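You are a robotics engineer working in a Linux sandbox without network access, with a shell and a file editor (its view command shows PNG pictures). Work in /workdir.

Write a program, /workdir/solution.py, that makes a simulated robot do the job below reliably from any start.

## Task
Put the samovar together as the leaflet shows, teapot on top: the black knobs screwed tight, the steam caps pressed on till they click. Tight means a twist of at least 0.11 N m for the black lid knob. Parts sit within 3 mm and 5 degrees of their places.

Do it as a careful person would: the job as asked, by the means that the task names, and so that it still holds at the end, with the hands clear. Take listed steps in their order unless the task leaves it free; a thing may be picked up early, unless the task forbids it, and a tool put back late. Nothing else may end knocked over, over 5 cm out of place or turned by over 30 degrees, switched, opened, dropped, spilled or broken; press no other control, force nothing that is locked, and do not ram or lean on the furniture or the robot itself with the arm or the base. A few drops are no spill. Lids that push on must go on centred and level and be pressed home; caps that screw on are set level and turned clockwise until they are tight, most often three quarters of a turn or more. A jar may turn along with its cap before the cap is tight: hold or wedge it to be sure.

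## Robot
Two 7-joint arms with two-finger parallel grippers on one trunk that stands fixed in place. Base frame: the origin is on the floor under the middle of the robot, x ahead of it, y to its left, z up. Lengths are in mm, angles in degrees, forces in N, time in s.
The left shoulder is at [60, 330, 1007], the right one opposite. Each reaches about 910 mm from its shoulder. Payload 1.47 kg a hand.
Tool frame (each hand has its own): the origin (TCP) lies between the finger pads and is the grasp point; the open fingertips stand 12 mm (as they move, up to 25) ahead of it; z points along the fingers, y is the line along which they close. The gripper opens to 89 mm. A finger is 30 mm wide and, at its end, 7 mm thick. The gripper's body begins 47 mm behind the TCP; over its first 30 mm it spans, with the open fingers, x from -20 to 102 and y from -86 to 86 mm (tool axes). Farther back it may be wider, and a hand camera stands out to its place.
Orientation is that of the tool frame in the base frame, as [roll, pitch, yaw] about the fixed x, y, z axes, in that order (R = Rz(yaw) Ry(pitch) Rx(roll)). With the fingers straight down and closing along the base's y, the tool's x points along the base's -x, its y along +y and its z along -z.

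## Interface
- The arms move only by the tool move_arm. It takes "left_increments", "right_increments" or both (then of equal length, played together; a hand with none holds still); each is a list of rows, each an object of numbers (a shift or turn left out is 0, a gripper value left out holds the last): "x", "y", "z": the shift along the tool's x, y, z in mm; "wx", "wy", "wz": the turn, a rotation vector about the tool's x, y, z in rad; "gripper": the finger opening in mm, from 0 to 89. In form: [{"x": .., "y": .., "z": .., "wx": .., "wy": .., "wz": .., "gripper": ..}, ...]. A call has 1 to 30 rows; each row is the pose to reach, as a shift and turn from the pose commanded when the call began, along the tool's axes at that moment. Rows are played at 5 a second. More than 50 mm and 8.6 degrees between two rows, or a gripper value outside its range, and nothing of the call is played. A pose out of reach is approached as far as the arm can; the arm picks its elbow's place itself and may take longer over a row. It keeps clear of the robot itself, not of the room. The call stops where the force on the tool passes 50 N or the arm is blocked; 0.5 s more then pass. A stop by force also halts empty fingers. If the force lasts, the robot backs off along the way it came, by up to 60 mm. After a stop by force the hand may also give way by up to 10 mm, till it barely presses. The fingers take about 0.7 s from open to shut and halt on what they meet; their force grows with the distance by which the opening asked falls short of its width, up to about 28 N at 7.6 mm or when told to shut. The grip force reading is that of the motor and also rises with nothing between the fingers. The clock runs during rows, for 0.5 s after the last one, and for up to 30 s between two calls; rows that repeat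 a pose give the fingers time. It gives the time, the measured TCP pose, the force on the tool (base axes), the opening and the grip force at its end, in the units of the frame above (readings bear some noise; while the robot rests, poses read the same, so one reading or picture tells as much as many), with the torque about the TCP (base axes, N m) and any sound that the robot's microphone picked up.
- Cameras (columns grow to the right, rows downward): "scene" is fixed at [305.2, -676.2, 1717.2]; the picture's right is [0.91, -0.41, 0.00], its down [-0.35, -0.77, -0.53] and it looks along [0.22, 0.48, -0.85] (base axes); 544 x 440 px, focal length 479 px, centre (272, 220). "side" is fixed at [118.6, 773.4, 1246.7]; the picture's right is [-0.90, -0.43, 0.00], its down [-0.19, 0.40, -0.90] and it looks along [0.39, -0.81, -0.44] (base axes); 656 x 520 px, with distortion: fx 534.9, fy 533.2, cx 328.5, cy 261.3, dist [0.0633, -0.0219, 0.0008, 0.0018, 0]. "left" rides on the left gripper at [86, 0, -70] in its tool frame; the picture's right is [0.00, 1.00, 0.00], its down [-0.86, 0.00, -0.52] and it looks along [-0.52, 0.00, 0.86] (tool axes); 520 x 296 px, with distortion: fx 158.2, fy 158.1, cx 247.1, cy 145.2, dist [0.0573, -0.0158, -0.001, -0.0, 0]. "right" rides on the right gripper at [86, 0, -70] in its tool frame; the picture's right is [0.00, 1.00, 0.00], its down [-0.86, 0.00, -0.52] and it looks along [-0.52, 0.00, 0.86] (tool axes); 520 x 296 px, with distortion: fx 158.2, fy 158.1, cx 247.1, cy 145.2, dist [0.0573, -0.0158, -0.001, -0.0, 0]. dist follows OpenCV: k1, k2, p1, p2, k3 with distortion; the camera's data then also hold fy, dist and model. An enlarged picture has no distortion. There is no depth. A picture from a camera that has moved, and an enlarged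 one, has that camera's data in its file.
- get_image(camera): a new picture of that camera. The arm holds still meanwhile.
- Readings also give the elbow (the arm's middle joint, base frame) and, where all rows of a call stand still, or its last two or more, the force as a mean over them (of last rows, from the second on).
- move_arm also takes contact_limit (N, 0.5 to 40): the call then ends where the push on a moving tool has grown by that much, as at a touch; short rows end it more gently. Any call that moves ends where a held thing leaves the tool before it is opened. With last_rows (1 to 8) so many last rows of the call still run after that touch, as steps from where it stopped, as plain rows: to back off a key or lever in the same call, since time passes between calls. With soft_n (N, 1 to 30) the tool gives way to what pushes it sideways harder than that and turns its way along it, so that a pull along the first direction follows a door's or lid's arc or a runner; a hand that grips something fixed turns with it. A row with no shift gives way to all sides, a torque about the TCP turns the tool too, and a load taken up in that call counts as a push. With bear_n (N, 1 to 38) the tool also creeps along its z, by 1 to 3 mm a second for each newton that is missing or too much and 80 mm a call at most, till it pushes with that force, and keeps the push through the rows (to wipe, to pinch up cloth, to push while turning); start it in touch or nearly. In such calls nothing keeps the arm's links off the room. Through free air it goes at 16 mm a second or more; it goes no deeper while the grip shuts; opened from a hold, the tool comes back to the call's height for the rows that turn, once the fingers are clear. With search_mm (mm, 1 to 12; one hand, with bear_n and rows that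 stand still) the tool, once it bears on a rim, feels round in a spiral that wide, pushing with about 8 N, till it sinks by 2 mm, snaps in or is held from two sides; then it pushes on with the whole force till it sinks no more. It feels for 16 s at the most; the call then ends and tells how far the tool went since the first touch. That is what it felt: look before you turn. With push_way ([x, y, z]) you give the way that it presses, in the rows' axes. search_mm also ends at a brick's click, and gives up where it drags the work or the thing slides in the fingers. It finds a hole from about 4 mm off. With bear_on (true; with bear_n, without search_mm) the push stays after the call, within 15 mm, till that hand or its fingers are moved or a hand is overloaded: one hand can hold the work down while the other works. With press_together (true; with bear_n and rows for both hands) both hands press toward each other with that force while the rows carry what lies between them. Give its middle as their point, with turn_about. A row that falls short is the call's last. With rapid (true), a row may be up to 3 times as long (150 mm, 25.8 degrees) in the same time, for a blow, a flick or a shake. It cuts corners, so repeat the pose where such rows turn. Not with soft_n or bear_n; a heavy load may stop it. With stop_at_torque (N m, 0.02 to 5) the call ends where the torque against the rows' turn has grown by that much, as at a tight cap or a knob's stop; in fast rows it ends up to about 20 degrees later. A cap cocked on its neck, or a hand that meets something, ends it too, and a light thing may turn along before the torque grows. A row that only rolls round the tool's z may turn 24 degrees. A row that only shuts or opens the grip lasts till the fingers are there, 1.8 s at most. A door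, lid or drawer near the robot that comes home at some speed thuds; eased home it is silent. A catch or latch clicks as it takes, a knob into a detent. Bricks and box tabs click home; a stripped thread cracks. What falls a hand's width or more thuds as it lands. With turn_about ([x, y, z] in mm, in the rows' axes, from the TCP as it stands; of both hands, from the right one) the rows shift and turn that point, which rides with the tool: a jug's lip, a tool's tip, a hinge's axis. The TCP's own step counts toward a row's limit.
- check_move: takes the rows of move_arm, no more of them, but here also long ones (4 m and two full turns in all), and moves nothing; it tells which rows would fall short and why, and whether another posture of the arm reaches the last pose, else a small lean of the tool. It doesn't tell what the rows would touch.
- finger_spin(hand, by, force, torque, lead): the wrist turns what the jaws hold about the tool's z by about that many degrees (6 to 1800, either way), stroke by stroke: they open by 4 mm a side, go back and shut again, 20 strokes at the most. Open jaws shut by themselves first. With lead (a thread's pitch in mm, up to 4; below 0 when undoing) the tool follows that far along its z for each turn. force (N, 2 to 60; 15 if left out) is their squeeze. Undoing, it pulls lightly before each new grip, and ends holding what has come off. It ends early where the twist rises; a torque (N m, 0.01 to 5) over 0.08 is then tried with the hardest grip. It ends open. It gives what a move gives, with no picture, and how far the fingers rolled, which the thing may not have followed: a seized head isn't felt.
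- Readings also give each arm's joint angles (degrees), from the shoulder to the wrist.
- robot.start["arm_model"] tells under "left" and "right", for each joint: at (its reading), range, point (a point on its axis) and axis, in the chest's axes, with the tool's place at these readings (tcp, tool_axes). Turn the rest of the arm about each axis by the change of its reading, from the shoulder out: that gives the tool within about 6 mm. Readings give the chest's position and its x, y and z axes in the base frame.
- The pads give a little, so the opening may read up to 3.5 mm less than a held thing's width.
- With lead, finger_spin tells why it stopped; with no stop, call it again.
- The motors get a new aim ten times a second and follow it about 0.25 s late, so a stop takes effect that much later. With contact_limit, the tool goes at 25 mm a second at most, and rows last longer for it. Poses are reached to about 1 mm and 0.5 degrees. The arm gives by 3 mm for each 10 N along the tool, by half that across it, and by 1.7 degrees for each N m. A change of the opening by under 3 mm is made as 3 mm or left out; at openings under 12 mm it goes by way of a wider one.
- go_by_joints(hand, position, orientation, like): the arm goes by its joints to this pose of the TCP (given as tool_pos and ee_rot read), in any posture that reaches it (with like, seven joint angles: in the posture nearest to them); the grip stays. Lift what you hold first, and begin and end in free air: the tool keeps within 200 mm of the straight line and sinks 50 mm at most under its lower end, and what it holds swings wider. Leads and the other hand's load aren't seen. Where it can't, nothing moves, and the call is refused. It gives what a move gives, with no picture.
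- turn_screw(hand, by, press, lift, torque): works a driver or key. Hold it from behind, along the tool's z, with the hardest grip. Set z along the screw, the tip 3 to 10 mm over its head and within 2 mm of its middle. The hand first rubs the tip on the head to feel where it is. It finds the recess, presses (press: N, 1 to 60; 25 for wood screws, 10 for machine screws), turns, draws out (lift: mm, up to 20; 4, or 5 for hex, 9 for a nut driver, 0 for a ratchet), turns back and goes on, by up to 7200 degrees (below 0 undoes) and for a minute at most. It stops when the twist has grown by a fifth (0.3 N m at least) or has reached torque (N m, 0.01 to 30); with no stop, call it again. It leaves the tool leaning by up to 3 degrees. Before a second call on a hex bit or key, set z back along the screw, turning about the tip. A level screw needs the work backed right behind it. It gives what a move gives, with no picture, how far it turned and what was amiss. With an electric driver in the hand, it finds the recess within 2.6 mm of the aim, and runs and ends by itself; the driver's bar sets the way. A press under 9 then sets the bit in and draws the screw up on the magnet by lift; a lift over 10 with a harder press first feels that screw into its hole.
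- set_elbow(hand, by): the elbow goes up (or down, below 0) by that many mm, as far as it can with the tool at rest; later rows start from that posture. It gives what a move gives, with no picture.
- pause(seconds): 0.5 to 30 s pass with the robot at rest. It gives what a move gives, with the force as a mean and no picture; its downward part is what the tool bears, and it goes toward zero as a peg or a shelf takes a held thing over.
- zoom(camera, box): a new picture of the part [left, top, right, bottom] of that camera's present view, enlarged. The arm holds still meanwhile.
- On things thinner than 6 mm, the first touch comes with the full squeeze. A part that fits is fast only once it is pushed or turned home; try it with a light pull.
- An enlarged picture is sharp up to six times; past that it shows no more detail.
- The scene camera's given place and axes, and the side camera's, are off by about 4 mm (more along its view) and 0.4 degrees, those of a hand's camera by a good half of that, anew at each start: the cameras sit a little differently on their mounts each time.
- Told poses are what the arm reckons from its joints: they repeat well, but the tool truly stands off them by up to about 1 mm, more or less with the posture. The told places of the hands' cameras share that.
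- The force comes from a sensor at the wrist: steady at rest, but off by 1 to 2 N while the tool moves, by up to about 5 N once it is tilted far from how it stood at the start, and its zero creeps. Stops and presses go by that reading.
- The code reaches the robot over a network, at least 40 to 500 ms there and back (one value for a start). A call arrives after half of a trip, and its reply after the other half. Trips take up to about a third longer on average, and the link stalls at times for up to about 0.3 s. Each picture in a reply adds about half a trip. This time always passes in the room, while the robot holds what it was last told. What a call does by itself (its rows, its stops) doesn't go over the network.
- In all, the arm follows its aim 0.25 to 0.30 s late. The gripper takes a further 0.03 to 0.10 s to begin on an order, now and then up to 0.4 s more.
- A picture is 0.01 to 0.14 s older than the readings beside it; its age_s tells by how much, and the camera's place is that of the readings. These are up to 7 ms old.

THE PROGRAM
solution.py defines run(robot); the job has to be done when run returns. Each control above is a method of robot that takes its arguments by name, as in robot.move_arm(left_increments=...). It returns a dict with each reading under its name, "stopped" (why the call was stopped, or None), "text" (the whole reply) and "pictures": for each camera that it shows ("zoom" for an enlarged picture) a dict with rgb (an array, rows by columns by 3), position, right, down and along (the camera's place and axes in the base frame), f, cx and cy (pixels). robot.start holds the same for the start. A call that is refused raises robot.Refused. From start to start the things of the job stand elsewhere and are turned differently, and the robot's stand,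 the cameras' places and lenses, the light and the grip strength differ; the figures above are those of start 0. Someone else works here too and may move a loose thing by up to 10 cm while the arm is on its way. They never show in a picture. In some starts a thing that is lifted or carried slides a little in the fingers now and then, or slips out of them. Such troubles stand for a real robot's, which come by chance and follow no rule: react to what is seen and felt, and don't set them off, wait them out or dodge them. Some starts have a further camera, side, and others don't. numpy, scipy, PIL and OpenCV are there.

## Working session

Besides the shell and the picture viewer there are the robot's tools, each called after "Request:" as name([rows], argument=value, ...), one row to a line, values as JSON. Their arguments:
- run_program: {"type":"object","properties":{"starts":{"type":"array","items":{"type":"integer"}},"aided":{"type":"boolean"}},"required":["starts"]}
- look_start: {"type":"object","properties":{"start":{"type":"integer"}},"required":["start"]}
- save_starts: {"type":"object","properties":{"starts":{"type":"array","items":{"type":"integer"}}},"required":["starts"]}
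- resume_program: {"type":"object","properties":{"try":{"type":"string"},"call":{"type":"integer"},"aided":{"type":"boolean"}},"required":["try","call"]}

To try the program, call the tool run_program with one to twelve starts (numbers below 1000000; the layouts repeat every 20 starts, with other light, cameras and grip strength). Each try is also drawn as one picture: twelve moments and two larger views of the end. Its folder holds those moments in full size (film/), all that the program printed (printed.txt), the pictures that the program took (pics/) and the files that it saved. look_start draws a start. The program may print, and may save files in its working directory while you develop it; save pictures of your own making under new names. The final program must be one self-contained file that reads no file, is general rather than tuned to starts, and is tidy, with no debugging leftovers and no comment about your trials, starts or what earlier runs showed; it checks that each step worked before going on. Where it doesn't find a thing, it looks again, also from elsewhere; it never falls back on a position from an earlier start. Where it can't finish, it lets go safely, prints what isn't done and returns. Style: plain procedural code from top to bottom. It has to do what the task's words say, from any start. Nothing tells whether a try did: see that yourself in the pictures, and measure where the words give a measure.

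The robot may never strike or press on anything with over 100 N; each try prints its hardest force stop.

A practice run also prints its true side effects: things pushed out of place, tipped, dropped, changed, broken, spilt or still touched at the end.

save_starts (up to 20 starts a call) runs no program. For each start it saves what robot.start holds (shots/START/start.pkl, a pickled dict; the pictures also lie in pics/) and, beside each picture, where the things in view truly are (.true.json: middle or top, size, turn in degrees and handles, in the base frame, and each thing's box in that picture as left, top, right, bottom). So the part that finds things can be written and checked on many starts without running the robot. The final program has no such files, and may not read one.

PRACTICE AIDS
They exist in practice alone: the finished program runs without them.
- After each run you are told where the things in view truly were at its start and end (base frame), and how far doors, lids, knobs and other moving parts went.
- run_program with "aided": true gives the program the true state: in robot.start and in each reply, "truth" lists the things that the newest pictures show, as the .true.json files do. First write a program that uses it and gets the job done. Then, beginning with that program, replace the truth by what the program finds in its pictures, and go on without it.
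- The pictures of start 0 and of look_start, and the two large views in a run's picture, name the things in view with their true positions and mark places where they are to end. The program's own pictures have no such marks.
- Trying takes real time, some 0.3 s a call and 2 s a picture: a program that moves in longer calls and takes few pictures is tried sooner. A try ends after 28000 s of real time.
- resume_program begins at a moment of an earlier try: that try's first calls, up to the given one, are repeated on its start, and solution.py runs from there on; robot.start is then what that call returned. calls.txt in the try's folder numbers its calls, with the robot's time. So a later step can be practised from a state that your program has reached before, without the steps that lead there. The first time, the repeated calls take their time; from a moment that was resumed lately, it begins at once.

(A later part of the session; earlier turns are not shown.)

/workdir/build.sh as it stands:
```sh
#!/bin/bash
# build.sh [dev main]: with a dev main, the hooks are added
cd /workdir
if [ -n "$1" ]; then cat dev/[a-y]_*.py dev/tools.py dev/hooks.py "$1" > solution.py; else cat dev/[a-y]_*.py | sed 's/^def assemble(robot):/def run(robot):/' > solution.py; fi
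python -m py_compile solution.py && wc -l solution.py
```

```bash
cd /workdir && cat dev/a_geo.py dev/d_arm.py
```

```text
"""Puts the samovar together as its leaflet shows.

The hand cameras look the table over and find each part by its colours and its outline. The parts then go on in the
leaflet's order: each is looked at before it is taken, in the fingers and in its seat. The knobs are turned until the
wrist feels them tight, and the steam caps are pressed until they click. After a mishap the table is looked over
again, what has fallen is stood up, and the step is done anew.
"""
from itertools import islice, product
from types import SimpleNamespace

import cv2
import numpy as np
from scipy import ndimage
from scipy.optimize import least_squares
from scipy.spatial import cKDTree
from scipy.spatial.transform import Rotation


# ---------------------------------------------------------------- poses (4 x 4, mm, degrees)

def shift(x=0.0, y=0.0, z=0.0):
    pose = np.eye(4)
    pose[:3, 3] = x, y, z
    return pose


def turn(x=0.0, y=0.0, z=0.0):
    pose = np.eye(4)
    pose[:3, :3] = Rotation.from_rotvec([x, y, z], degrees=True).as_matrix()
    return pose


def inverse(pose):
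    return np.linalg.inv(pose)


def place(pose, points):
    return np.asarray(points, float) @ pose[:3, :3].T + pose[:3, 3]


def moved(pose, step):
    """The pose shifted by step[:3] and turned about its own origin by step[3:], in the outer axes."""
    result = turn(*step[3:]) @ pose
    result[:3, 3] = pose[:3, 3] + step[:3]
    return result


def raised(pose, height):
    return shift(z=height) @ pose


def backed(pose, distance):
    return pose @ shift(z=-distance)


def swung(pose, point, angle):
    """The pose turned about the upright axis through a point."""
    return shift(*point) @ turn(z=angle) @ shift(*-point) @ pose


def difference(start, end):
    """The step that takes start to end."""
    rotation = Rotation.from_matrix(end[:3, :3] @ start[:3, :3].T).as_rotvec(degrees=True)
    return np.r_[end[:3, 3] - start[:3, 3], rotation]


def wrap(angle, period=360.0):
    return (angle + period / 2) % period - period / 2


def bearing(vector):
    return np.degrees(np.arctan2(vector[1], vector[0]))


def lean(pose):
    return np.degrees(np.arccos(np.clip(pose[2, 2], -1, 1)))


def length(vector):
    return float(np.linalg.norm(vector))


# ---------------------------------------------------------------- solids

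GRID = 5


def solid(outline, depth, at, colour):
    """An anticlockwise outline, spun about z (depth None) or drawn out along z over depth."""
    outline = np.array(outline, float)
    corner = outline.min(0) - 1
    size = np.ceil((outline.max(0) + 1 - corner) * GRID).astype(int)
    filled = np.zeros(size[::-1], np.uint8)
    cv2.fillPoly(filled, [np.round(((outline - corner) * GRID - 0.5) * 16).astype(np.int32)], 1, shift=4)
    return {"outline": outline, "depth": depth, "at": np.eye(4) if at is None else at,
            "colour": colour, "corner": corner, "filled": filled > 0}


def lathe(colour, outline, at=None):
    return solid(outline, None, at, colour)


def prism(colour, outline, low, high, at=None):
    return solid(outline, (low, high), at, colour)


def block(colour, x, y, z, at=None):
    return prism(colour, [(x[0], y[0]), (x[1], y[0]), (x[1], y[1]), (x[0], y[1])], *z, at)


def rods(colour, path, radius):
    result = []
    for start, end in zip(np.array(path[:-1], float), np.array(path[1:], float)):
        span = length(end - start)
        at = shift(*start) @ turn(z=bearing(end - start)) @ turn(y=np.degrees(np.arccos((end - start)[2] / span)))
        result.append(lathe(colour, [(0, 0), (radius, 0), (radius, span), (0, span)], at))
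        result[-1]["open ends"] = True
    return result


def posed(solids, pose):
    return [dict(item, at=pose @ item["at"]) for item in solids]


def inside(item, points):
    """Which of the points, given in the solid's own frame, lie in it."""
    if item["depth"] is None:
        first, second, within = np.hypot(points[..., 0], points[..., 1]), points[..., 2], True
    else:
        first, second = points[..., 0], points[..., 1]
        within = (points[..., 2] > item["depth"][0]) & (points[..., 2] < item["depth"][1])
    rows, columns = item["filled"].shape
    column = np.clip((first - item["corner"][0]) * GRID, 0, columns - 1).astype(int)
    row = np.clip((second - item["corner"][1]) * GRID, 0, rows - 1).astype(int)
    return item["filled"][row, column] & within


def bounds(item):
    low, high = item["outline"].min(0), item["outline"].max(0)
    if item["depth"] is None:
        return np.array([-high[0], -high[0], low[1]]), np.array([high[0], high[0], high[1]])
    return np.r_[low, item["depth"][0]], np.r_[high, item["depth"][1]]


def hidden(solids, points, eye):
    """Which points the solids hide from the eye."""
    result = np.zeros(len(points), bool)
    for item in solids:
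        back = inverse(item["at"])
        start = place(back, points)
        way = place(back, eye) - start
        span = np.linalg.norm(way, axis=1)
        way = way / span[:, None] + 1e-9
        low, high = bounds(item)
        enter = np.minimum((low - start) / way, (high - start) / way).max(1).clip(0.7)
        leave = np.minimum(np.maximum((low - start) / way, (high - start) / way).min(1), span)
        rays = np.flatnonzero((leave > enter) & ~result)
        if len(rays):
            steps = np.linspace(0, 1, int((leave - enter)[rays].max() / 0.8) + 2)
            along = enter[rays, None] + (leave - enter)[rays, None] * steps
            result[rays] = inside(item, start[rays, None] + along[..., None] * way[rays, None]).any(1)
    return result


def stretch(start, end, spacing):
    count = max(1, int(round(length(end - start) / spacing)))
    return start + (end - start) * ((np.arange(count) + 0.5) / count)[:, None]


def ring(radius, height, spacing):
    angles = np.linspace(0, 2 * np.pi, max(8, int(2 * np.pi * radius / spacing)), endpoint=False)
    return np.column_stack([radius * np.cos(angles), radius * np.sin(angles), np.full(len(angles), height)])


def outward(outline):
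    sides = np.roll(outline, -1, axis=0) - outline
    return np.column_stack([sides[:, 1], -sides[:, 0]]) / np.linalg.norm(sides, axis=1)[:, None]


def lathe_edges(item, eye, spacing):
    outline, normals = item["outline"], outward(item["outline"])
    for index, (radius, height) in enumerate(outline):
        before, after = normals[index - 1], normals[index]
        if radius > 0 and not item.get("open ends"):
            points = ring(radius, height, spacing)
            radial = points * [1, 1, 0] / radius
            first, second = radial * before[0] + [0, 0, before[1]], radial * after[0] + [0, 0, after[1]]
            facing = [((eye - points) * normal).sum(1) > 0 for normal in (first, second)]
            keep = (facing[0] | facing[1]) if before @ after < 0.82 else (facing[0] ^ facing[1])
            yield points[keep], np.cross([0, 0, 1], radial)[keep], (first + second)[keep]
        next_radius, next_height = outline[(index + 1) % len(outline)]
        if after[0] > 0.05:
            cosine = (radius - after[1] * (eye[2] - height) / after[0]) / max(length(eye[:2]), 1e-6)
            for side in (1, -1) if abs(cosine) < 1 else ():
                angle = np.arctan2(eye[1], eye[0]) + side * np.arccos(cosine)
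                radial = np.array([np.cos(angle), np.sin(angle), 0])
                start, end = radial * radius + [0, 0, height], radial * next_radius + [0, 0, next_height]
                yield stretch(start, end, spacing), end - start, radial * after[0] + [0, 0, after[1]]


def prism_edges(item, spacing):
    outline, normals = item["outline"], outward(item["outline"])
    for index, corner in enumerate(outline):
        start, end = np.r_[corner, item["depth"][0]], np.r_[corner, item["depth"][1]]
        yield stretch(start, end, spacing), end - start, np.r_[normals[index - 1] + normals[index], 0]
        for height, side in zip(item["depth"], (-1, 1)):
            start, end = np.r_[corner, height], np.r_[outline[(index + 1) % len(outline)], height]
            yield stretch(start, end, spacing), end - start, np.r_[normals[index], side]


def visible_edges(solids, eye, spacing, screens=()):
    """Points on the edges and outlines that the eye sees, and the edges' directions there."""
    points, ways, lifted = [], [], []
    for item in solids:
        spun = item["depth"] is None
        own_eye = place(inverse(item["at"]), eye)
        for spots, way, out in lathe_edges(item, own_eye, spacing) if spun else prism_edges(item, spacing):
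            out = out / np.linalg.norm(out, axis=-1, keepdims=True)
            way = way / np.linalg.norm(way, axis=-1, keepdims=True)
            points.append(place(item["at"], spots))
            lifted.append(place(item["at"], spots + 0.4 * out))
            ways.append(np.broadcast_to(way, spots.shape) @ item["at"][:3, :3].T)
    points, ways, lifted = np.vstack(points), np.vstack(ways), np.vstack(lifted)
    seen = ~hidden(list(solids) + list(screens), lifted, eye)
    return points[seen], ways[seen]


def surface(solids, spacing):
    """Points spread over the solids' surfaces."""
    points = []
    for item in solids:
        outline = item["outline"]
        rim = np.vstack([outline] + [stretch(a, b, spacing) for a, b in zip(outline, np.roll(outline, -1, axis=0))])
        if item["depth"] is None:
            spots = [ring(radius, height, spacing) for radius, height in rim if radius > 0]
        else:
            low, high = item["depth"]
            heights = np.linspace(low, high, int((high - low) / spacing) + 2)
            spots = [np.column_stack([rim, np.full(len(rim), height)]) for height in heights]
        points.append(place(item["at"], np.vstack(spots)))
    return np.vstack(points)


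# ---------------------------------------------------------------- the arms

TABLE_HEIGHT, TABLE_SIZE = 740.0, np.array([600, 1200])
AHEAD, UP = np.array([1.0, 0.0, 0.0]), np.array([0.0, 0.0, 1.0])
UPPER_ARM, FOREARM, WRIST_OFFSET, HAND_LENGTH = 297.7, 351.2, 76.0, 247.0
SHORTEST, LONGEST = 215.0, 638.0
TRUNK_AT = (-90.0, 0.0)
WIDEST = 89.0
# A parked arm's upper arm is turned back by about as much as it will turn on the way to the table's middle.
EASY_JOINTS = [-5, -25, -40, 115, -15, 88, 15]

cell = SimpleNamespace()


class Trouble(Exception):
    """A step did not go as planned."""


def downward(azimuth, tilt=0.0):
    """The fingers down, the camera toward the azimuth; a positive tilt raises the camera."""
    return turn(z=azimuth) @ turn(x=180) @ turn(y=tilt)


def fingertip(opening):
    return float(np.interp(opening, [0, 15, 30, 50, 70, 89], [24.5, 25.6, 25.2, 23.0, 18.8, 12.4]))


def note(reply):
    for hand, arm in cell.arms.items():
        arm.pose = shift(*reply[hand + "_tool_pos"])
        arm.pose[:3, :3] = Rotation.from_euler("xyz", reply[hand + "_ee_rot"], degrees=True).as_matrix()
        arm.opening, arm.joints = reply[hand + "_opening"], np.array(reply[hand + "_joint angles"], float)
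        arm.force = np.array(reply.get(hand + "_mean force", reply[hand + "_contact_force"]), float)
        arm.torque, arm.elbow = np.array(reply[hand + "_torque"], float), reply[hand + "_elbow"]
    cell.heard += str(reply.get("heard") or "")
    return reply


def order(control, **arguments):
    try:
        return note(getattr(cell.robot, control)(**arguments))
    except cell.robot.Refused as refusal:
        raise Trouble(f"the robot refused a move: {refusal}") from None


def between(start, end, stride=40.0, angle=8.0):
    step = difference(start, end)
    count = max(1, int(np.ceil(max(length(step[:3]) / stride, length(step[3:]) / angle))))
    return [moved(start, step * (index + 1) / count) for index in range(count)]


def play(arm, corners, stride=40.0, opening=None, **options):
    """Send the tool straight from pose to pose, until something stops it. Gives the last reply."""
    poses = [pose for start, end in zip([arm.aim] + corners, corners) for pose in between(start, end, stride)]
    for first in range(0, len(poses), 20):
        rows = []
        for pose in poses[first:first + 20]:
            step = difference(np.eye(4), inverse(arm.aim) @ pose)
            rows.append(dict(zip(("x", "y", "z", "wx", "wy", "wz"), np.r_[step[:3], np.radians(step[3:])].tolist())))
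            if opening is not None:
                rows[-1]["gripper"] = float(opening)
        reply = order("move_arm", **{arm.hand + "_increments": rows}, **options)
        miss = difference(pose, arm.pose)
        if reply["stopped"] or abs(miss).max() > 15:
            arm.aim = arm.pose
            break
        if "contact_limit" in options:
            arm.aim = pose
        else:
            arm.aim = moved(pose, 0.4 * miss) if abs(miss).max() < 1.2 else arm.pose
    return reply


def glide(arm, *corners, **options):
    """A move through free air."""
    reply = play(arm, [*corners, corners[-1]], **options)
    if not reply["stopped"] and 1.5 < abs(difference(corners[-1], arm.pose)).max() < 15:
        reply = play(arm, [corners[-1]] * 2)
    if reply["stopped"]:
        arm.knocked = "force" in reply["stopped"]
        if arm.knocked:
            arm.shunned.append(corners[-1])
        raise Trouble(reply["stopped"].split(";")[0])
    if abs(difference(corners[-1], arm.pose)).max() > 4:
        arm.shunned.append(corners[-1])
        higher = raised(arm.pose, 60)
        if not arm.way_out and free_gap(arm, higher, arm.opening, scenery(arm.load)) > 5:
            arm.way_out = [higher]
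        raise Trouble(f"the {arm.hand} hand fell short")


def fingers(arm, opening):
    order("move_arm", **{arm.hand + "_increments": [{"gripper": float(min(opening, WIDEST))}]})


# ---------------------------------------------------------------- reach and room

def square_to(axis, vector):
    """The direction of a vector's part at right angles to an axis."""
    part = vector - (vector @ axis) * axis
    return part / length(part)


def posture(arm, pose):
    """The wrist's distance from the shoulder, its roll and bend, and places along the wrist and forearm."""
    axis = pose[:3, 2]
    flange = pose[:3, 3] - HAND_LENGTH * axis
    side = square_to(axis, flange - arm.shoulder)
    wrist = flange - WRIST_OFFSET * side
    span = length(wrist - arm.shoulder)
    way = (wrist - arm.shoulder) / span
    along = (UPPER_ARM ** 2 - FOREARM ** 2 + span ** 2) / (2 * span)
    elbow = arm.shoulder + along * way + np.sqrt(max(UPPER_ARM ** 2 - along ** 2, 0)) * square_to(way, UP)
    roll = np.degrees(np.arccos(np.clip(side @ pose[:3, 0], -1, 1)))
    bend = np.degrees(np.arctan2((wrist - elbow) @ side, (wrist - elbow) @ axis))
    return span, roll, bend, np.vstack([flange, np.linspace(wrist, elbow, 8)])


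def body_gap(arm, pose, joints):
    """How far places along an arm are from the trunk, and they and its camera from the other arm's shoulder."""
    other = arm.shoulder * (1, -1, 1)
    return min(np.linalg.norm(joints[:, :2] - TRUNK_AT, axis=1).min() - 110,
               np.linalg.norm(joints - other, axis=1).min() - 200, length(place(pose, (93, 0, -85)) - other) - 155)


def strain(arm, pose):
    """What a pose costs the arm: nothing in the middle of its range, endless outside it."""
    span, roll, bend, joints = posture(arm, pose)
    across, gap = -arm.side * pose[1, 3], body_gap(arm, pose, joints)
    if not SHORTEST <= span <= LONGEST or roll > 163 or bend < 5 or pose[0, 3] < 170 or gap < 20:
        return np.inf
    failed = any(length(pose[:3, 3] - other[:3, 3]) < 50 and abs(pose - other)[:3, :3].max() < 0.35
                 for other in arm.shunned)
    return (max(span - 570, 290 - span, 0) / 12 + max(roll - 130, 0) / 6 + max(35 - bend, 0) / 5
            + max(across - 100, 0) / 15 + max(80 - gap, 0) / 6 + 30 * failed)


def hand_boxes(opening):
    """The gripper in the tool frame, as boxes (x, y and z from and to) and how far each is rounded out."""
    tip, half = fingertip(opening), opening / 2
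    finger = [(-15, 15, half, half + 7, tip - 40, tip, 0),
              (-8, 8, half + 7, half + 12, tip - 40, tip - 9, 0),
              (-18, 18, half + 2, half + 24, tip - 56, tip - 38, 0),
              (-8, 8, 12, min(88, half + 54), -92, tip - 52, 0)]
    body = [(-24, 24, -56, 56, -80, -47, 0), (-38, 38, -45, 45, -155, -80, 0), (-57, -30, -20, 20, -120, -80, 0),
            (38, 85, -20, 20, -130, -90, 0), (93, 93, -12, 12, -85, -85, 20), (0, 0, 0, 0, -255, -190, 45)]
    return np.array(finger + [(a, b, -d, -c, *rest) for a, b, c, d, *rest in finger] + body, float)


def box_gap(pose, boxes, balls):
    """How far the boxes at a pose are from the nearest of the balls (x, y, z, radius), up to 30 mm."""
    low, high, rounding = boxes[:, 0:6:2], boxes[:, 1:6:2], boxes[:, 6]
    local = (balls[:, :3] - pose[:3, 3]) @ pose[:3, :3]
    near = ((local > low.min(0) - 50) & (local < high.max(0) + 50)).all(1)
    beyond = np.maximum(low - local[near, None], local[near, None] - high)
    gaps = np.linalg.norm(beyond.clip(0), axis=2) + beyond.max(2).clip(None, 0) - rounding - balls[near, 3:]
    return gaps.min(initial=30.0)


def extent(pose, boxes, way):
    """How far along a direction the boxes at a pose reach."""
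    local = way @ pose[:3, :3]
    return way @ pose[:3, 3] + (np.maximum(boxes[:, 0:6:2] * local, boxes[:, 1:6:2] * local).sum(1) + boxes[:, 6]).max()


def from_edge(point):
    """How far inside the table's outline a point is."""
    return np.minimum(point[:2] - cell.top[0], cell.top[1] - point[:2]).min()


def table_gap(pose, boxes):
    """How far the boxes are from the table's top and from the wall behind it."""
    return min(-extent(pose, boxes, -UP) - cell.table, cell.top[1, 0] + 15 - extent(pose, boxes, AHEAD))


def part_box(name):
    return np.r_[np.column_stack([CLOUDS[name].min(0), CLOUDS[name].max(0)]).ravel(), 0][None]


def balls_of(name, pose, radius=0.0):
    return np.column_stack([place(pose, CLOUDS[name]), np.full(len(CLOUDS[name]), radius)])


def others(*without):
    return [thing for thing in cell.things if thing.pose is not None and all(thing is not each for each in without)]


def fitted(name):
    return next(thing for thing in cell.things if thing.name == name and thing.fitted)


def scenery(*without):
    """Small balls all over what stands about; larger ones where its place is known less well."""
    balls = [balls_of(thing.name, thing.pose, 0 if thing.fitted else 6) for thing in others(*without)]
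    return np.vstack(balls + [np.zeros((1, 4))])


def arm_gap(arm, pose, opening, balls):
    joints = posture(arm, pose)[3]
    tall = balls[balls[:, 2] > joints[:, 2].min() - 100]
    forearm = np.linalg.norm(tall[:, None, :3] - joints, axis=2).min(initial=200) - 62
    return min(box_gap(pose, hand_boxes(opening), balls), forearm, body_gap(arm, pose, joints))


def free_gap(arm, pose, opening, balls):
    """How far the arm and its load are from the table and the balls. The higher a load is carried, the farther it
    should keep from the table's edge."""
    gaps = [arm_gap(arm, pose, opening, balls), table_gap(pose, hand_boxes(opening))]
    if arm.load:
        box = part_box(arm.load.name)
        gaps += [box_gap(pose @ arm.hold, box, balls), table_gap(pose @ arm.hold, box)]
        lack = 0.65 * (-extent(pose @ arm.hold, box, -UP) - cell.table) - from_edge(pose[:3, 3])
        gaps += [10 - min(lack / 150, 1)] if lack > 0 else []
    return min(gaps)


# ---------------------------------------------------------------- travelling

# Steps aside at the ends of a route: back along the tool, outward, round the shoulder and up.
SIDESTEPS = ((0, 0, 0, 0), (45, 0, 0, 35), (0, -70, 0, 10), (0, 0, 9, 10), (0, 0, -9, 10), (0, 60, 0, 10),
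             (60, 0, 0, 0), (0, 0, 3.5, 5), (0, 0, -3.5, 5))


def to_polar(arm, pose):
    """Distance and heading from the shoulder, height, and the tool's spin and lean as seen from there."""
    offset = pose[:3, 3] - arm.shoulder
    local = turn(z=-bearing(offset)) @ pose @ turn(x=180)
    swing = np.cross(UP, local[:3, 2])
    swing *= lean(local) / max(length(swing), 1e-9)
    return np.r_[length(offset[:2]), bearing(offset), pose[2, 3], bearing((turn(*-swing) @ local)[:3, 0]), swing[:2]]


def from_polar(arm, values):
    """The pose for such values, drawn in or pushed out to where the arm reaches."""
    distance, heading, height, spin = values[:4]
    for _ in range(6):
        pose = (shift(*arm.shoulder[:2], height) @ turn(z=heading) @ shift(x=distance) @ turn(*values[4:])
                @ downward(spin))
        span = posture(arm, pose)[0]
        if SHORTEST <= span <= LONGEST:
            break
        distance += np.clip(span, SHORTEST + 2, LONGEST - 2) - span
    return pose


def late_rise(start, end, distance):
    """Two corners that keep a load low until it is within a distance of the end."""
    far = length([end[0] - start[0], np.radians(end[1] - start[1]) * end[0]])
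    foot = end + (start - end) * distance / max(far, distance)
    return [np.r_[foot[:2], height, foot[3:]] for height in (start[2], end[2])]


def routes(arm, goal, sidesteps):
    """Ways to a goal round the shoulder, with a step aside at each end: the low ones first, then higher ones and
    ones nearer the robot."""
    ends = np.array([to_polar(arm, pose) for pose in (arm.pose, goal)])
    aside = np.array([to_polar(arm, backed(pose, back)) + (*step, 0, 0, 0)
                      for pose, (back, *step) in zip((arm.pose, goal), sidesteps)])
    roll = arm.joints[6] * arm.side
    ends[0, 3] = roll + wrap(ends[0, 3] - roll)
    aside[:, 3] = ends[:, 3] + wrap(aside[:, 3] - ends[:, 3])
    lowest = aside[:, 2].min()
    for height in [lowest] + [level for level in cell.table + np.arange(110, 520, 45) if level > lowest + 15]:
        shapes = [(distance, 0, 0) for distance in (np.inf, 480, 340)]
        if arm.load and aside[1, 2] > height + 30:
            shapes = [*product((np.inf, 480), (180, 130), (0, 30, 65)), shapes[0]]
        for distance, late, above in shapes:
            over = [np.r_[end[:2], max(end[2] + more, height), end[3:]] for end, more in zip(aside, (0, above))]
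            near = [np.r_[min(end[0], distance), end[1:]] for end in over]
            rise = late_rise(*near, late) if late else []
            corners = [ends[0], aside[0], over[0], near[0], *rise, near[1], over[1], aside[1], ends[1]]
            poses = []
            for start, end in zip(corners, corners[1:]):
                step = end - start
                far = length([step[0], np.radians(step[1]) * max(start[0], end[0]), step[2]])
                count = int(np.ceil(max(far / 32, length([step[1] + step[3], *step[4:]]) / 7) - 0.01))
                poses += [from_polar(arm, start + step * (index + 1) / count) for index in range(count)]
            yield poses[:-1] + [goal]


def free_route(arm, goal, opening):
    """The first route that keeps well clear of everything, or else the one that keeps clearest."""
    def gap_at(pose):
        key = pose.round(2).tobytes()
        if key not in known:
            known[key] = free_gap(arm, pose, opening, balls) if posture(arm, pose)[0] < LONGEST + 3 else -np.inf
        return known[key]

    balls, known = scenery(arm.load), {}
    wanted = min(25, *(free_gap(arm, end, opening, balls) - 1 for end in (arm.pose, goal)))
    best, best_gap = None, min(wanted, 4) - 3
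    for sidesteps in sorted(product(SIDESTEPS, repeat=2), key=lambda pair: sum(map(any, pair))):
        for poses in routes(arm, goal, sidesteps):
            gap = wanted
            for pose in poses[:-1]:
                gap = min(gap, gap_at(pose))
                if gap <= best_gap:
                    break
            if gap > best_gap:
                best, best_gap = poses, gap
            if gap == wanted:
                return best
        if best_gap >= min(wanted - 2, 9):
            break
    if best is None:
        arm.shunned.append(goal)
        raise Trouble(f"there is no free way for the {arm.hand} hand")
    return best


def raise_elbow(arm):
    """Left to itself the elbow sinks as the tool turns sideways, and the forearm then sweeps low over the table."""
    lack = posture(arm, arm.pose)[3][-1, 2] - arm.elbow[2]
    if lack > 30:
        order("set_elbow", hand=arm.hand, by=float(lack))


def travel(arm, goal, opening=None):
    """Bring the tool to a pose; the other arm makes room first."""
    if cell.working and cell.working is not arm:
        park(cell.working)
    cell.working, arm.way_out = arm, None
    route, done = free_route(arm, goal, max(arm.opening, opening or 0)), 0
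    for index in range(len(route)):
        sideways = lean(route[index]) < 140
        if index + 1 == len(route) or sideways and index - done >= 4:
            glide(arm, *route[done:index + 1], opening=opening)
            done = index + 1
            if sideways:
                raise_elbow(arm)


def unwind(arm):
    """Go back into the easy posture. Tells whether the arm found a way."""
    angles = Rotation.from_matrix(arm.pose[:3, :3]).as_euler("xyz", degrees=True)
    try:
        order("go_by_joints", hand=arm.hand, position=arm.pose[:3, 3].tolist(), orientation=angles.tolist(),
              like=EASY_JOINTS)
    except Trouble:
        return False
    arm.aim = arm.pose
    return True


def park(arm):
    """Take the hand out to the side, with the arm in an easy posture."""
    for distance, heading in ((380, 50), (440, 40), (400, 60)):
        travel(arm, from_polar(arm, np.array([distance, heading * arm.side, cell.table + 360, 0, 0, 0])))
        if abs(arm.joints[2] - EASY_JOINTS[2]) < 15 or unwind(arm):
            break
    cell.working = None
```

```bash
cd /workdir && ./build.sh test/m7.py && cat test/m7.py && cat /tmp/post.py
```

```text
2454 solution.py
import traceback
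FROM=None
def run(robot):
    robot=Proxy(robot); DEV.t0=time.time()
    try:
        if FROM:
            global get_bearings,set_up,LEAFLET
            load_state(robot,FROM[0]); get_bearings=lambda:None; set_up=lambda r:None; del LEAFLET[:FROM[1]]
        assemble(robot); print('real %.0f'%(time.time()-DEV.t0))
    except Exception as e: open('error.txt','w').write(traceback.format_exc()); print('ERROR',repr(e)[:200])
    pickle.dump(DEV.views,open('views.pkl','wb')); pickle.dump(DEV.joints,open('joints.pkl','wb'))
import pickle,glob,re,numpy as np
rows=[]
for d in sorted(glob.glob('runs/02[5-9]*')+glob.glob('runs/03*')):
    try: J=pickle.load(open(d+'/joints.pkl','rb'))
    except Exception: continue
    for l in open(d+'/log.txt'):
        m=re.match(r'\s+fit(\d+) #(\d+) (sight|seen_pose) (knob|cap) share ([\d.]+) d\[([^\]]*)\]',l)
        if m and float(m[5])>.55:
            js=[j for j in J if j[0]<=int(m[2])]
            if js: j=js[-1]; rows.append((d[5:],int(m[2]),m[3],j[2],np.array(j[5]),float(m[6].split()[2]),j[6][2]))
print(len(rows))
import collections
B=collections.defaultdict(list)
for r in rows: B[(r[4][1]>0,int(abs(r[4][2])//20)*20)].append(r[5])
for k in sorted(B): print('J2>0' if k[0] else 'J2<0',k[1],len(B[k]),'mean %.1f sd %.1f max %.1f'%(np.mean(B[k]),np.std(B[k]),np.abs(B[k]).max()))
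seen=set()
for r in rows:
    if (abs(r[5])>2.2 or r[4][1]<0 and abs(r[4][2])>60) and (r[0],r[3]) not in seen: seen.add((r[0],r[3])); print(r[0],r[1],r[2],r[3],r[4].round(),r[5],r[6])
# how often flipped at all
n=0;f=[]
for d in sorted(glob.glob('runs/029*')+glob.glob('runs/03[19]*')):
    try: J=pickle.load(open(d+'/joints.pkl','rb'))
    except Exception: continue
    n+=1; k=[j[0] for j in J if j[5][1]<-5 and abs(j[5][2])>88 and j[3][2]<1070]
    f.append((d[-3:],len(k)))
print(n,f)
```

```bash
cd /workdir && cat dev/h_work.py dev/i_fasten.py
```

```text
# ---------------------------------------------------------------- taking and putting

NUDGES = ((0, 0), (0, 0), (0, 1), (0, -1), (1, 0), (-1, 0), (1.4, 1.4), (-1.4, -1.4), (1.4, -1.4), (-1.4, 1.4))


def spin_freedom(thing):
    return 0 if SYMMETRY[thing.name] == ROUND and lean(thing.pose) < 10 else 4


def locate(arm, thing):
    """Look closely at a thing that is about to be taken and correct its pose. Tells whether it was there."""
    view, cover = look_at(arm, place(thing.pose, CLOUDS[thing.name]), 16), screens(arm, thing)
    lying = lean(thing.pose) > 10
    freedom = (3, 3, 4, 3, 3) if aloft(thing.name, thing.pose) else (6, 6, 1.5, 4, 4) if lying else (6, 6, 0.3, 0, 0)
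    pose, share = fit(view, SHAPES[thing.name], thing.pose, (*freedom, spin_freedom(thing)), cover, 14)
    pose = true_spin(view, thing.name, pose, cover)
    there = share > (0.55 if thing.seated else 0.45) and length(difference(thing.pose, pose)[3:]) < 20
    if there:
        thing.pose = pose
    return there


def check_hold(arm):
    """See how the load sits between the fingers. Tells whether it could be made out there."""
    name, pose = arm.load.name, arm.pose @ arm.hold
    view, cover = look_at(arm, place(pose, CLOUDS[name]), 12), screens(arm, arm.load)
    about = arm.pose @ shift(*place(arm.hold, arm.grip.contact))
    best, best_share = pose, 0.38
    for swing, reach in ((0, 9), (0, 0), (8, 9), (-8, 9), (18, 9), (-18, 9)):
        guess = about @ turn(y=swing) @ inverse(about) @ pose
        found, share = fit(view, SHAPES[name], guess, (2, 0.5, 2, 0.7, 4, 2), cover, reach, about)
        if share > best_share:
            best, best_share = found, share
        if share > 0.58:
            break
    if best is not pose:
        arm.hold = inverse(arm.pose) @ true_spin(view, name, best, cover)
    return best is not pose


def take(move):
    """Go to a thing and close the fingers on it."""
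    def miss(reason):
        arm.shunned.append(arm.aim)
        thing.missing, thing.seated = True, False
        raise Trouble(reason)

    arm, thing, grip = move.arm, move.thing, move.grip
    thing.pose, arm.grip = move.end if thing.seated else move.start, grip
    if not -60 < arm.joints[2] < 35:
        park(arm)
    travel(arm, thing.pose @ grip.over, grip.wide)
    if not locate(arm, thing):
        miss("it is not where it was")
    arm.way_out = [thing.pose @ grip.near, thing.pose @ grip.over]
    glide(arm, *arm.way_out[::-1])
    if play(arm, [thing.pose @ grip.pose] * 2, contact_limit=3)["stopped"]:
        miss("the fingers met something")
    fingers(arm, 0)
    if not grip.least < arm.opening < grip.width + 3:
        miss("the fingers did not close on it")
    arm.hold, arm.shut = inverse(arm.pose) @ thing.pose, arm.opening
    arm.hold[1, 3] -= place(arm.hold, grip.contact)[1]


def lift(arm, thing, tool):
    """Draw the load away from where it stood; off the samovar, go on up until it is clear of that."""
    arm.load, arm.knocked, arm.way_out, thing.seated, thing.lifted = thing, False, [tool], False, True
    cloud, balls = place(tool @ arm.hold, CLOUDS[thing.name]), scenery(thing)
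    beside = balls[cKDTree(cloud[:, :2]).query(balls[:, :2])[0] < 5, 2]
    rise = beside.max(initial=0) + 12 - cloud[:, 2].min()
    if rise > 0 and thing.pose[2, 3] > cell.table + 60:
        arm.way_out.append(raised(tool, rise))
    glide(arm, *arm.way_out)
    arm.way_out = arm.way_out[-1:]
    check_hold(arm)


def let_go(arm):
    """Open the fingers and draw the hand back."""
    if arm.load:
        arm.load.pose, arm.load = arm.pose @ arm.hold, None
    arm.way_out = [backed(arm.aim, length(arm.grip.near[:3, 3] - arm.grip.pose[:3, 3]) + 25)]
    fingers(arm, arm.grip.slack)
    glide(arm, *arm.way_out)


def set_down(arm, pose):
    """Put the load on the table."""
    thing = arm.load
    travel(arm, raised(pose, LIFT) @ inverse(arm.hold))
    if check_hold(arm):
        glide(arm, raised(pose, 15) @ inverse(arm.hold))
    play(arm, [raised(pose, -8) @ inverse(arm.hold)], 5, contact_limit=2)
    let_go(arm)
    upright = shift(*thing.pose[:3, 3]) @ turn(z=bearing(thing.pose[:3, 0]))
    thing.pose = resting(thing.name, upright if lean(thing.pose) < 20 else thing.pose)


def sight(arm, goal):
    """Look at the parts that are to take the load and correct their poses. Gives the correction."""
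    guides = [thing for thing in cell.things if thing.fitted and thing.name in goal.guides]
    about = shift(*goal.mouth)
    solids = [item for thing in guides for item in posed(SHAPES[thing.name], inverse(about) @ thing.pose)]
    view, cover = look_at(arm, place(about, ring(goal.span, 0, 10)), 6), screens(arm, *guides)
    on_lid = "lid" in goal.guides
    body, freedom = (solids[:1], (2, 2, 1.5, 0, 0, 0)) if on_lid else (solids, (2, 2, 0.6, 0, 0, goal.name == "pan"))
    for heights in ([0], [0, -5, 5]):
        pose, share = best_fit(view, body, [raised(about, height) for height in heights], freedom,
                               cover + posed(solids[len(body):], about), 5)
        if share > 0.5:
            break
    if share < 0.35:
        raise Trouble("the samovar is not where it was")
    turned = fit_spin(view, solids, pose, cover, (0, -2.5, 2.5, -5, 5)) if on_lid else None
    pose = pose if turned is None else turned
    drift = pose @ inverse(about)
    for thing in cell.things:
        if thing.fitted and (thing.name in goal.guides or "boiler" in goal.guides):
            thing.pose = raised(drift @ thing.pose, goal.mouth[2] - pose[2, 3])
    goal.mouth = np.r_[pose[:2, 3], goal.mouth[2]]
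    return drift


def inward(goal, seat):
    """A small shift from a seat toward the chimney's axis, so that the play of stacked parts does not add up."""
    if not goal.play:
        return np.zeros(2)
    offset = np.mean([fitted(name).pose[:2, 3] for name in ("tube", "lid", "crown")], axis=0) - seat[:2, 3]
    return offset * min(0.6, goal.play / max(length(offset), 1e-6))


def steady_force(arm):
    order("pause", seconds=0.5)
    return arm.force


def caught(arm, goal, hanging):
    """Whether the load has caught and lifts what it went into. If so, it is lowered until it no longer does."""
    for count in range(12):
        if (hanging - steady_force(arm)) @ goal.way < 0.9:
            break
        play(arm, [drawn_out(goal, arm.aim, -1.5)] * 2)
    return count > 0


def slide_home(arm, goal, seat):
    """Line the load up before its seat and slide it in; where it catches, look again and try a little to the side.
    Gives the seat as it was seen."""
    def tool(distance, aside=(0, 0)):
        across = np.column_stack([AHEAD, np.cross(goal.way, AHEAD)]) @ (aside + inward(goal, seat))
        return shift(*across) @ drawn_out(goal, seat, distance) @ inverse(arm.hold)

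    def shortfall():
        return ((arm.pose @ arm.hold)[:3, 3] - seat[:3, 3]) @ goal.way

    height, cell.heard = seat[2, 3], ""
    travel(arm, peeking(goal, tool(goal.entry + 15)))
    for nudge in NUDGES:
        seat = sight(arm, goal) @ raised(seat, height - seat[2, 3])
        if goal.peek:
            glide(arm, tool(goal.entry + 15))
        if not check_hold(arm):
            raise Trouble("it is not in the fingers as it should be")
        arm.way_out = [tool(goal.entry + 15, nudge)]
        glide(arm, tool(goal.entry + 8, nudge), tool(goal.entry + 3, nudge))
        hanging = steady_force(arm)
        for force in (4, 8):
            play(arm, [tool(-goal.beyond, nudge)], 8, contact_limit=force)
            if arm.opening < 3:
                raise Trouble("it left the fingers")
            if caught(arm, goal, hanging):
                return seat
            if not -1.5 < shortfall() < goal.near:
                check_hold(arm)
            if shortfall() < goal.near or "snap" in cell.heard:
                return seat
            if shortfall() > goal.entry - 4:
                break
        glide(arm, drawn_out(goal, arm.aim, 4))
        if caught(arm, goal, hanging):
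            return seat
        clear = drawn_out(goal, arm.aim, goal.entry + 15 - shortfall())
        glide(arm, clear, peeking(goal, clear))
    raise Trouble("it does not slide home")


def seen_pose(arm, thing):
    """How a part that has been let go sits in its seat."""
    view, cover = look_at(arm, place(thing.pose, CLOUDS[thing.name])), screens(arm, thing)
    pose, share = fit(view, SHAPES[thing.name], thing.pose, (2, 2, 1.5, 1, 1, spin_freedom(thing)), cover, 5)
    if share < 0.4:
        raise Trouble("it is not to be seen in its seat")
    return true_spin(view, thing.name, pose, cover)


def inspect(arm, thing):
    """Check a part in its seat and note where it came to rest; knobs and caps have no play on the lid."""
    error = difference(thing.pose, seen_pose(arm, thing))
    if length(error[:2]) > 3.5 or abs(error[2]) > 2.5 or length(error[3:]) > 4:
        raise Trouble("it does not sit right")
    if thing.name not in ("knob", "cap"):
        thing.pose = moved(thing.pose, error * [1, 1, 0, 0, 0, 1])


# ---------------------------------------------------------------- screwing and pressing

TIGHT = 0.16
PITCH = 1.0


def swing_room(arm, point, sense):
    """How far the hand can swing round a knob one way before the fingers get near the chimney."""
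    cloud = np.vstack([place(thing.pose, surface(SHAPES[thing.name], 2)) for thing in others() if thing.fitted])
    near = cloud[np.linalg.norm(cloud - point, axis=1) < 110]
    balls = np.column_stack([near, np.zeros(len(near))])
    for angle in range(4, 68, 4):
        poses = [raised(swung(arm.aim, point, sense * angle), height) for height in (0, -3)]
        if any(strain(arm, pose) == np.inf or arm_gap(arm, pose, opening, balls) < 2
               for pose in poses for opening in (arm.grip.width, arm.grip.slack)):
            break
    return sense * (angle - 4)


def screw_tight(arm):
    """Turn the knob in the fingers clockwise, stroke by stroke, until the wrist feels that it is tight: against
    what it felt before the stroke, and against what it feels there once the fingers are open."""
    def stroke(start, end, press):
        angles = np.linspace(start, end, int(abs(end - start) / 8) + 2)[1:]
        depths = press + (turned + (start - angles).clip(0)) * PITCH / 360
        return [swung(raised(middle, -depth), point, each) for each, depth in zip(angles, depths)]

    def twist():
        return arm.torque[2] + np.cross(arm.pose[:3, 3] - point, arm.force)[2] / 1000

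    middle, point = arm.pose, (arm.pose @ arm.hold)[:3, 3]
    first, last = swing_room(arm, point, 1), swing_room(arm, point, -1)
    angle, turned, careful, unloaded = 0.0, 0.0, 0, twist()
    while turned < 1500 and first - last > 10:
        if careful > 0:
            play(arm, stroke(angle, angle - 3, 0) * 2)
            careful -= 1
        elif play(arm, stroke(angle, last, 0.4), stop_at_torque=0.06)["stopped"]:
            careful = 3
        now, loaded = difference(middle, arm.pose)[5], twist()
        angle, turned = now, turned + angle - now
        if loaded - unloaded > 0.05:
            careful = 3
        if loaded - unloaded >= TIGHT or angle - last < 2:
            fingers(arm, arm.grip.slack)
            if loaded - max(unloaded, twist() - 0.02) >= TIGHT:
                return
            glide(arm, *stroke(angle, first, 0))
            angle, unloaded = first, twist()
            fingers(arm, 0)
            if abs(arm.opening - arm.grip.width) > 4:
                raise Trouble("it left the fingers")
    raise Trouble("it does not get tight")


def lid_error():
    """By how much the lid has to be turned to stand square to the boiler."""
    return wrap(bearing(cell.boiler.pose[:3, 0]) - bearing(fitted("lid").pose[:3, 0]), 180)


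def square_lid(arm, handle, goal):
    """Lead the lid back square to the boiler, by a part that is fast on it and between the fingers."""
    handle.fitted = True
    try:
        for _ in range(4):
            fingers(arm, arm.grip.slack)
            sight(arm, goal)
            if abs(lid_error()) < 0.8:
                return
            back = swung(np.eye(4), fitted("lid").pose[:3, 3], np.clip(lid_error(), -6, 6))
            fingers(arm, 0)
            play(arm, [back @ arm.aim] * 3, contact_limit=10)
            for thing in cell.things:
                if thing.fitted and thing.name in goal.guides:
                    thing.pose = back @ thing.pose
    finally:
        handle.fitted = False


def fasten_knob(arm, knob, goal):
    """Tightening a knob turns the lid a little."""
    screw_tight(arm)
    square_lid(arm, knob, goal)


def fasten_cap(arm, cap, goal):
    """Press the cap in the fingers until it clicks; failing that, press it with the shut fingertips."""
    for depth in (9, 14):
        if "snap" not in cell.heard:
            play(arm, [raised(cap.pose, -depth) @ inverse(arm.hold)], 1.5, contact_limit=24)
            play(arm, [raised(arm.pose, 1)])
    if "snap" in cell.heard and abs(lid_error()) > 2:
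        square_lid(arm, cap, goal)
    if "snap" not in cell.heard:
        let_go(arm)
        top = place(cap.pose, (0, 0, HEIGHTS["cap"]))
        touch = shift(*top - place(arm.aim, (0, 0, fingertip(0)))) @ arm.aim
        glide(arm, raised(touch, 16), opening=0)
        play(arm, [raised(touch, -12)], 2, contact_limit=26)
        glide(arm, raised(touch, 8))
    if "snap" not in cell.heard and seen_pose(arm, cap)[2, 3] > cap.pose[2, 3] + 0.7:
        raise Trouble("it does not click")


def fasten_pan(arm, pan, goal):
    """The boiler gives way easily: let the pan settle, see how far it really is in, and push it on."""
    for _ in range(4):
        fingers(arm, arm.grip.slack)
        sight(arm, goal)
        pan.pose = goal_of(goal.step).pose
        short = (seen_pose(arm, pan)[:3, 3] - pan.pose[:3, 3]) @ goal.way
        if short < 1:
            return
        fingers(arm, 0)
        play(arm, [drawn_out(goal, arm.aim, -short - 1.5)] * 2, contact_limit=5)
```

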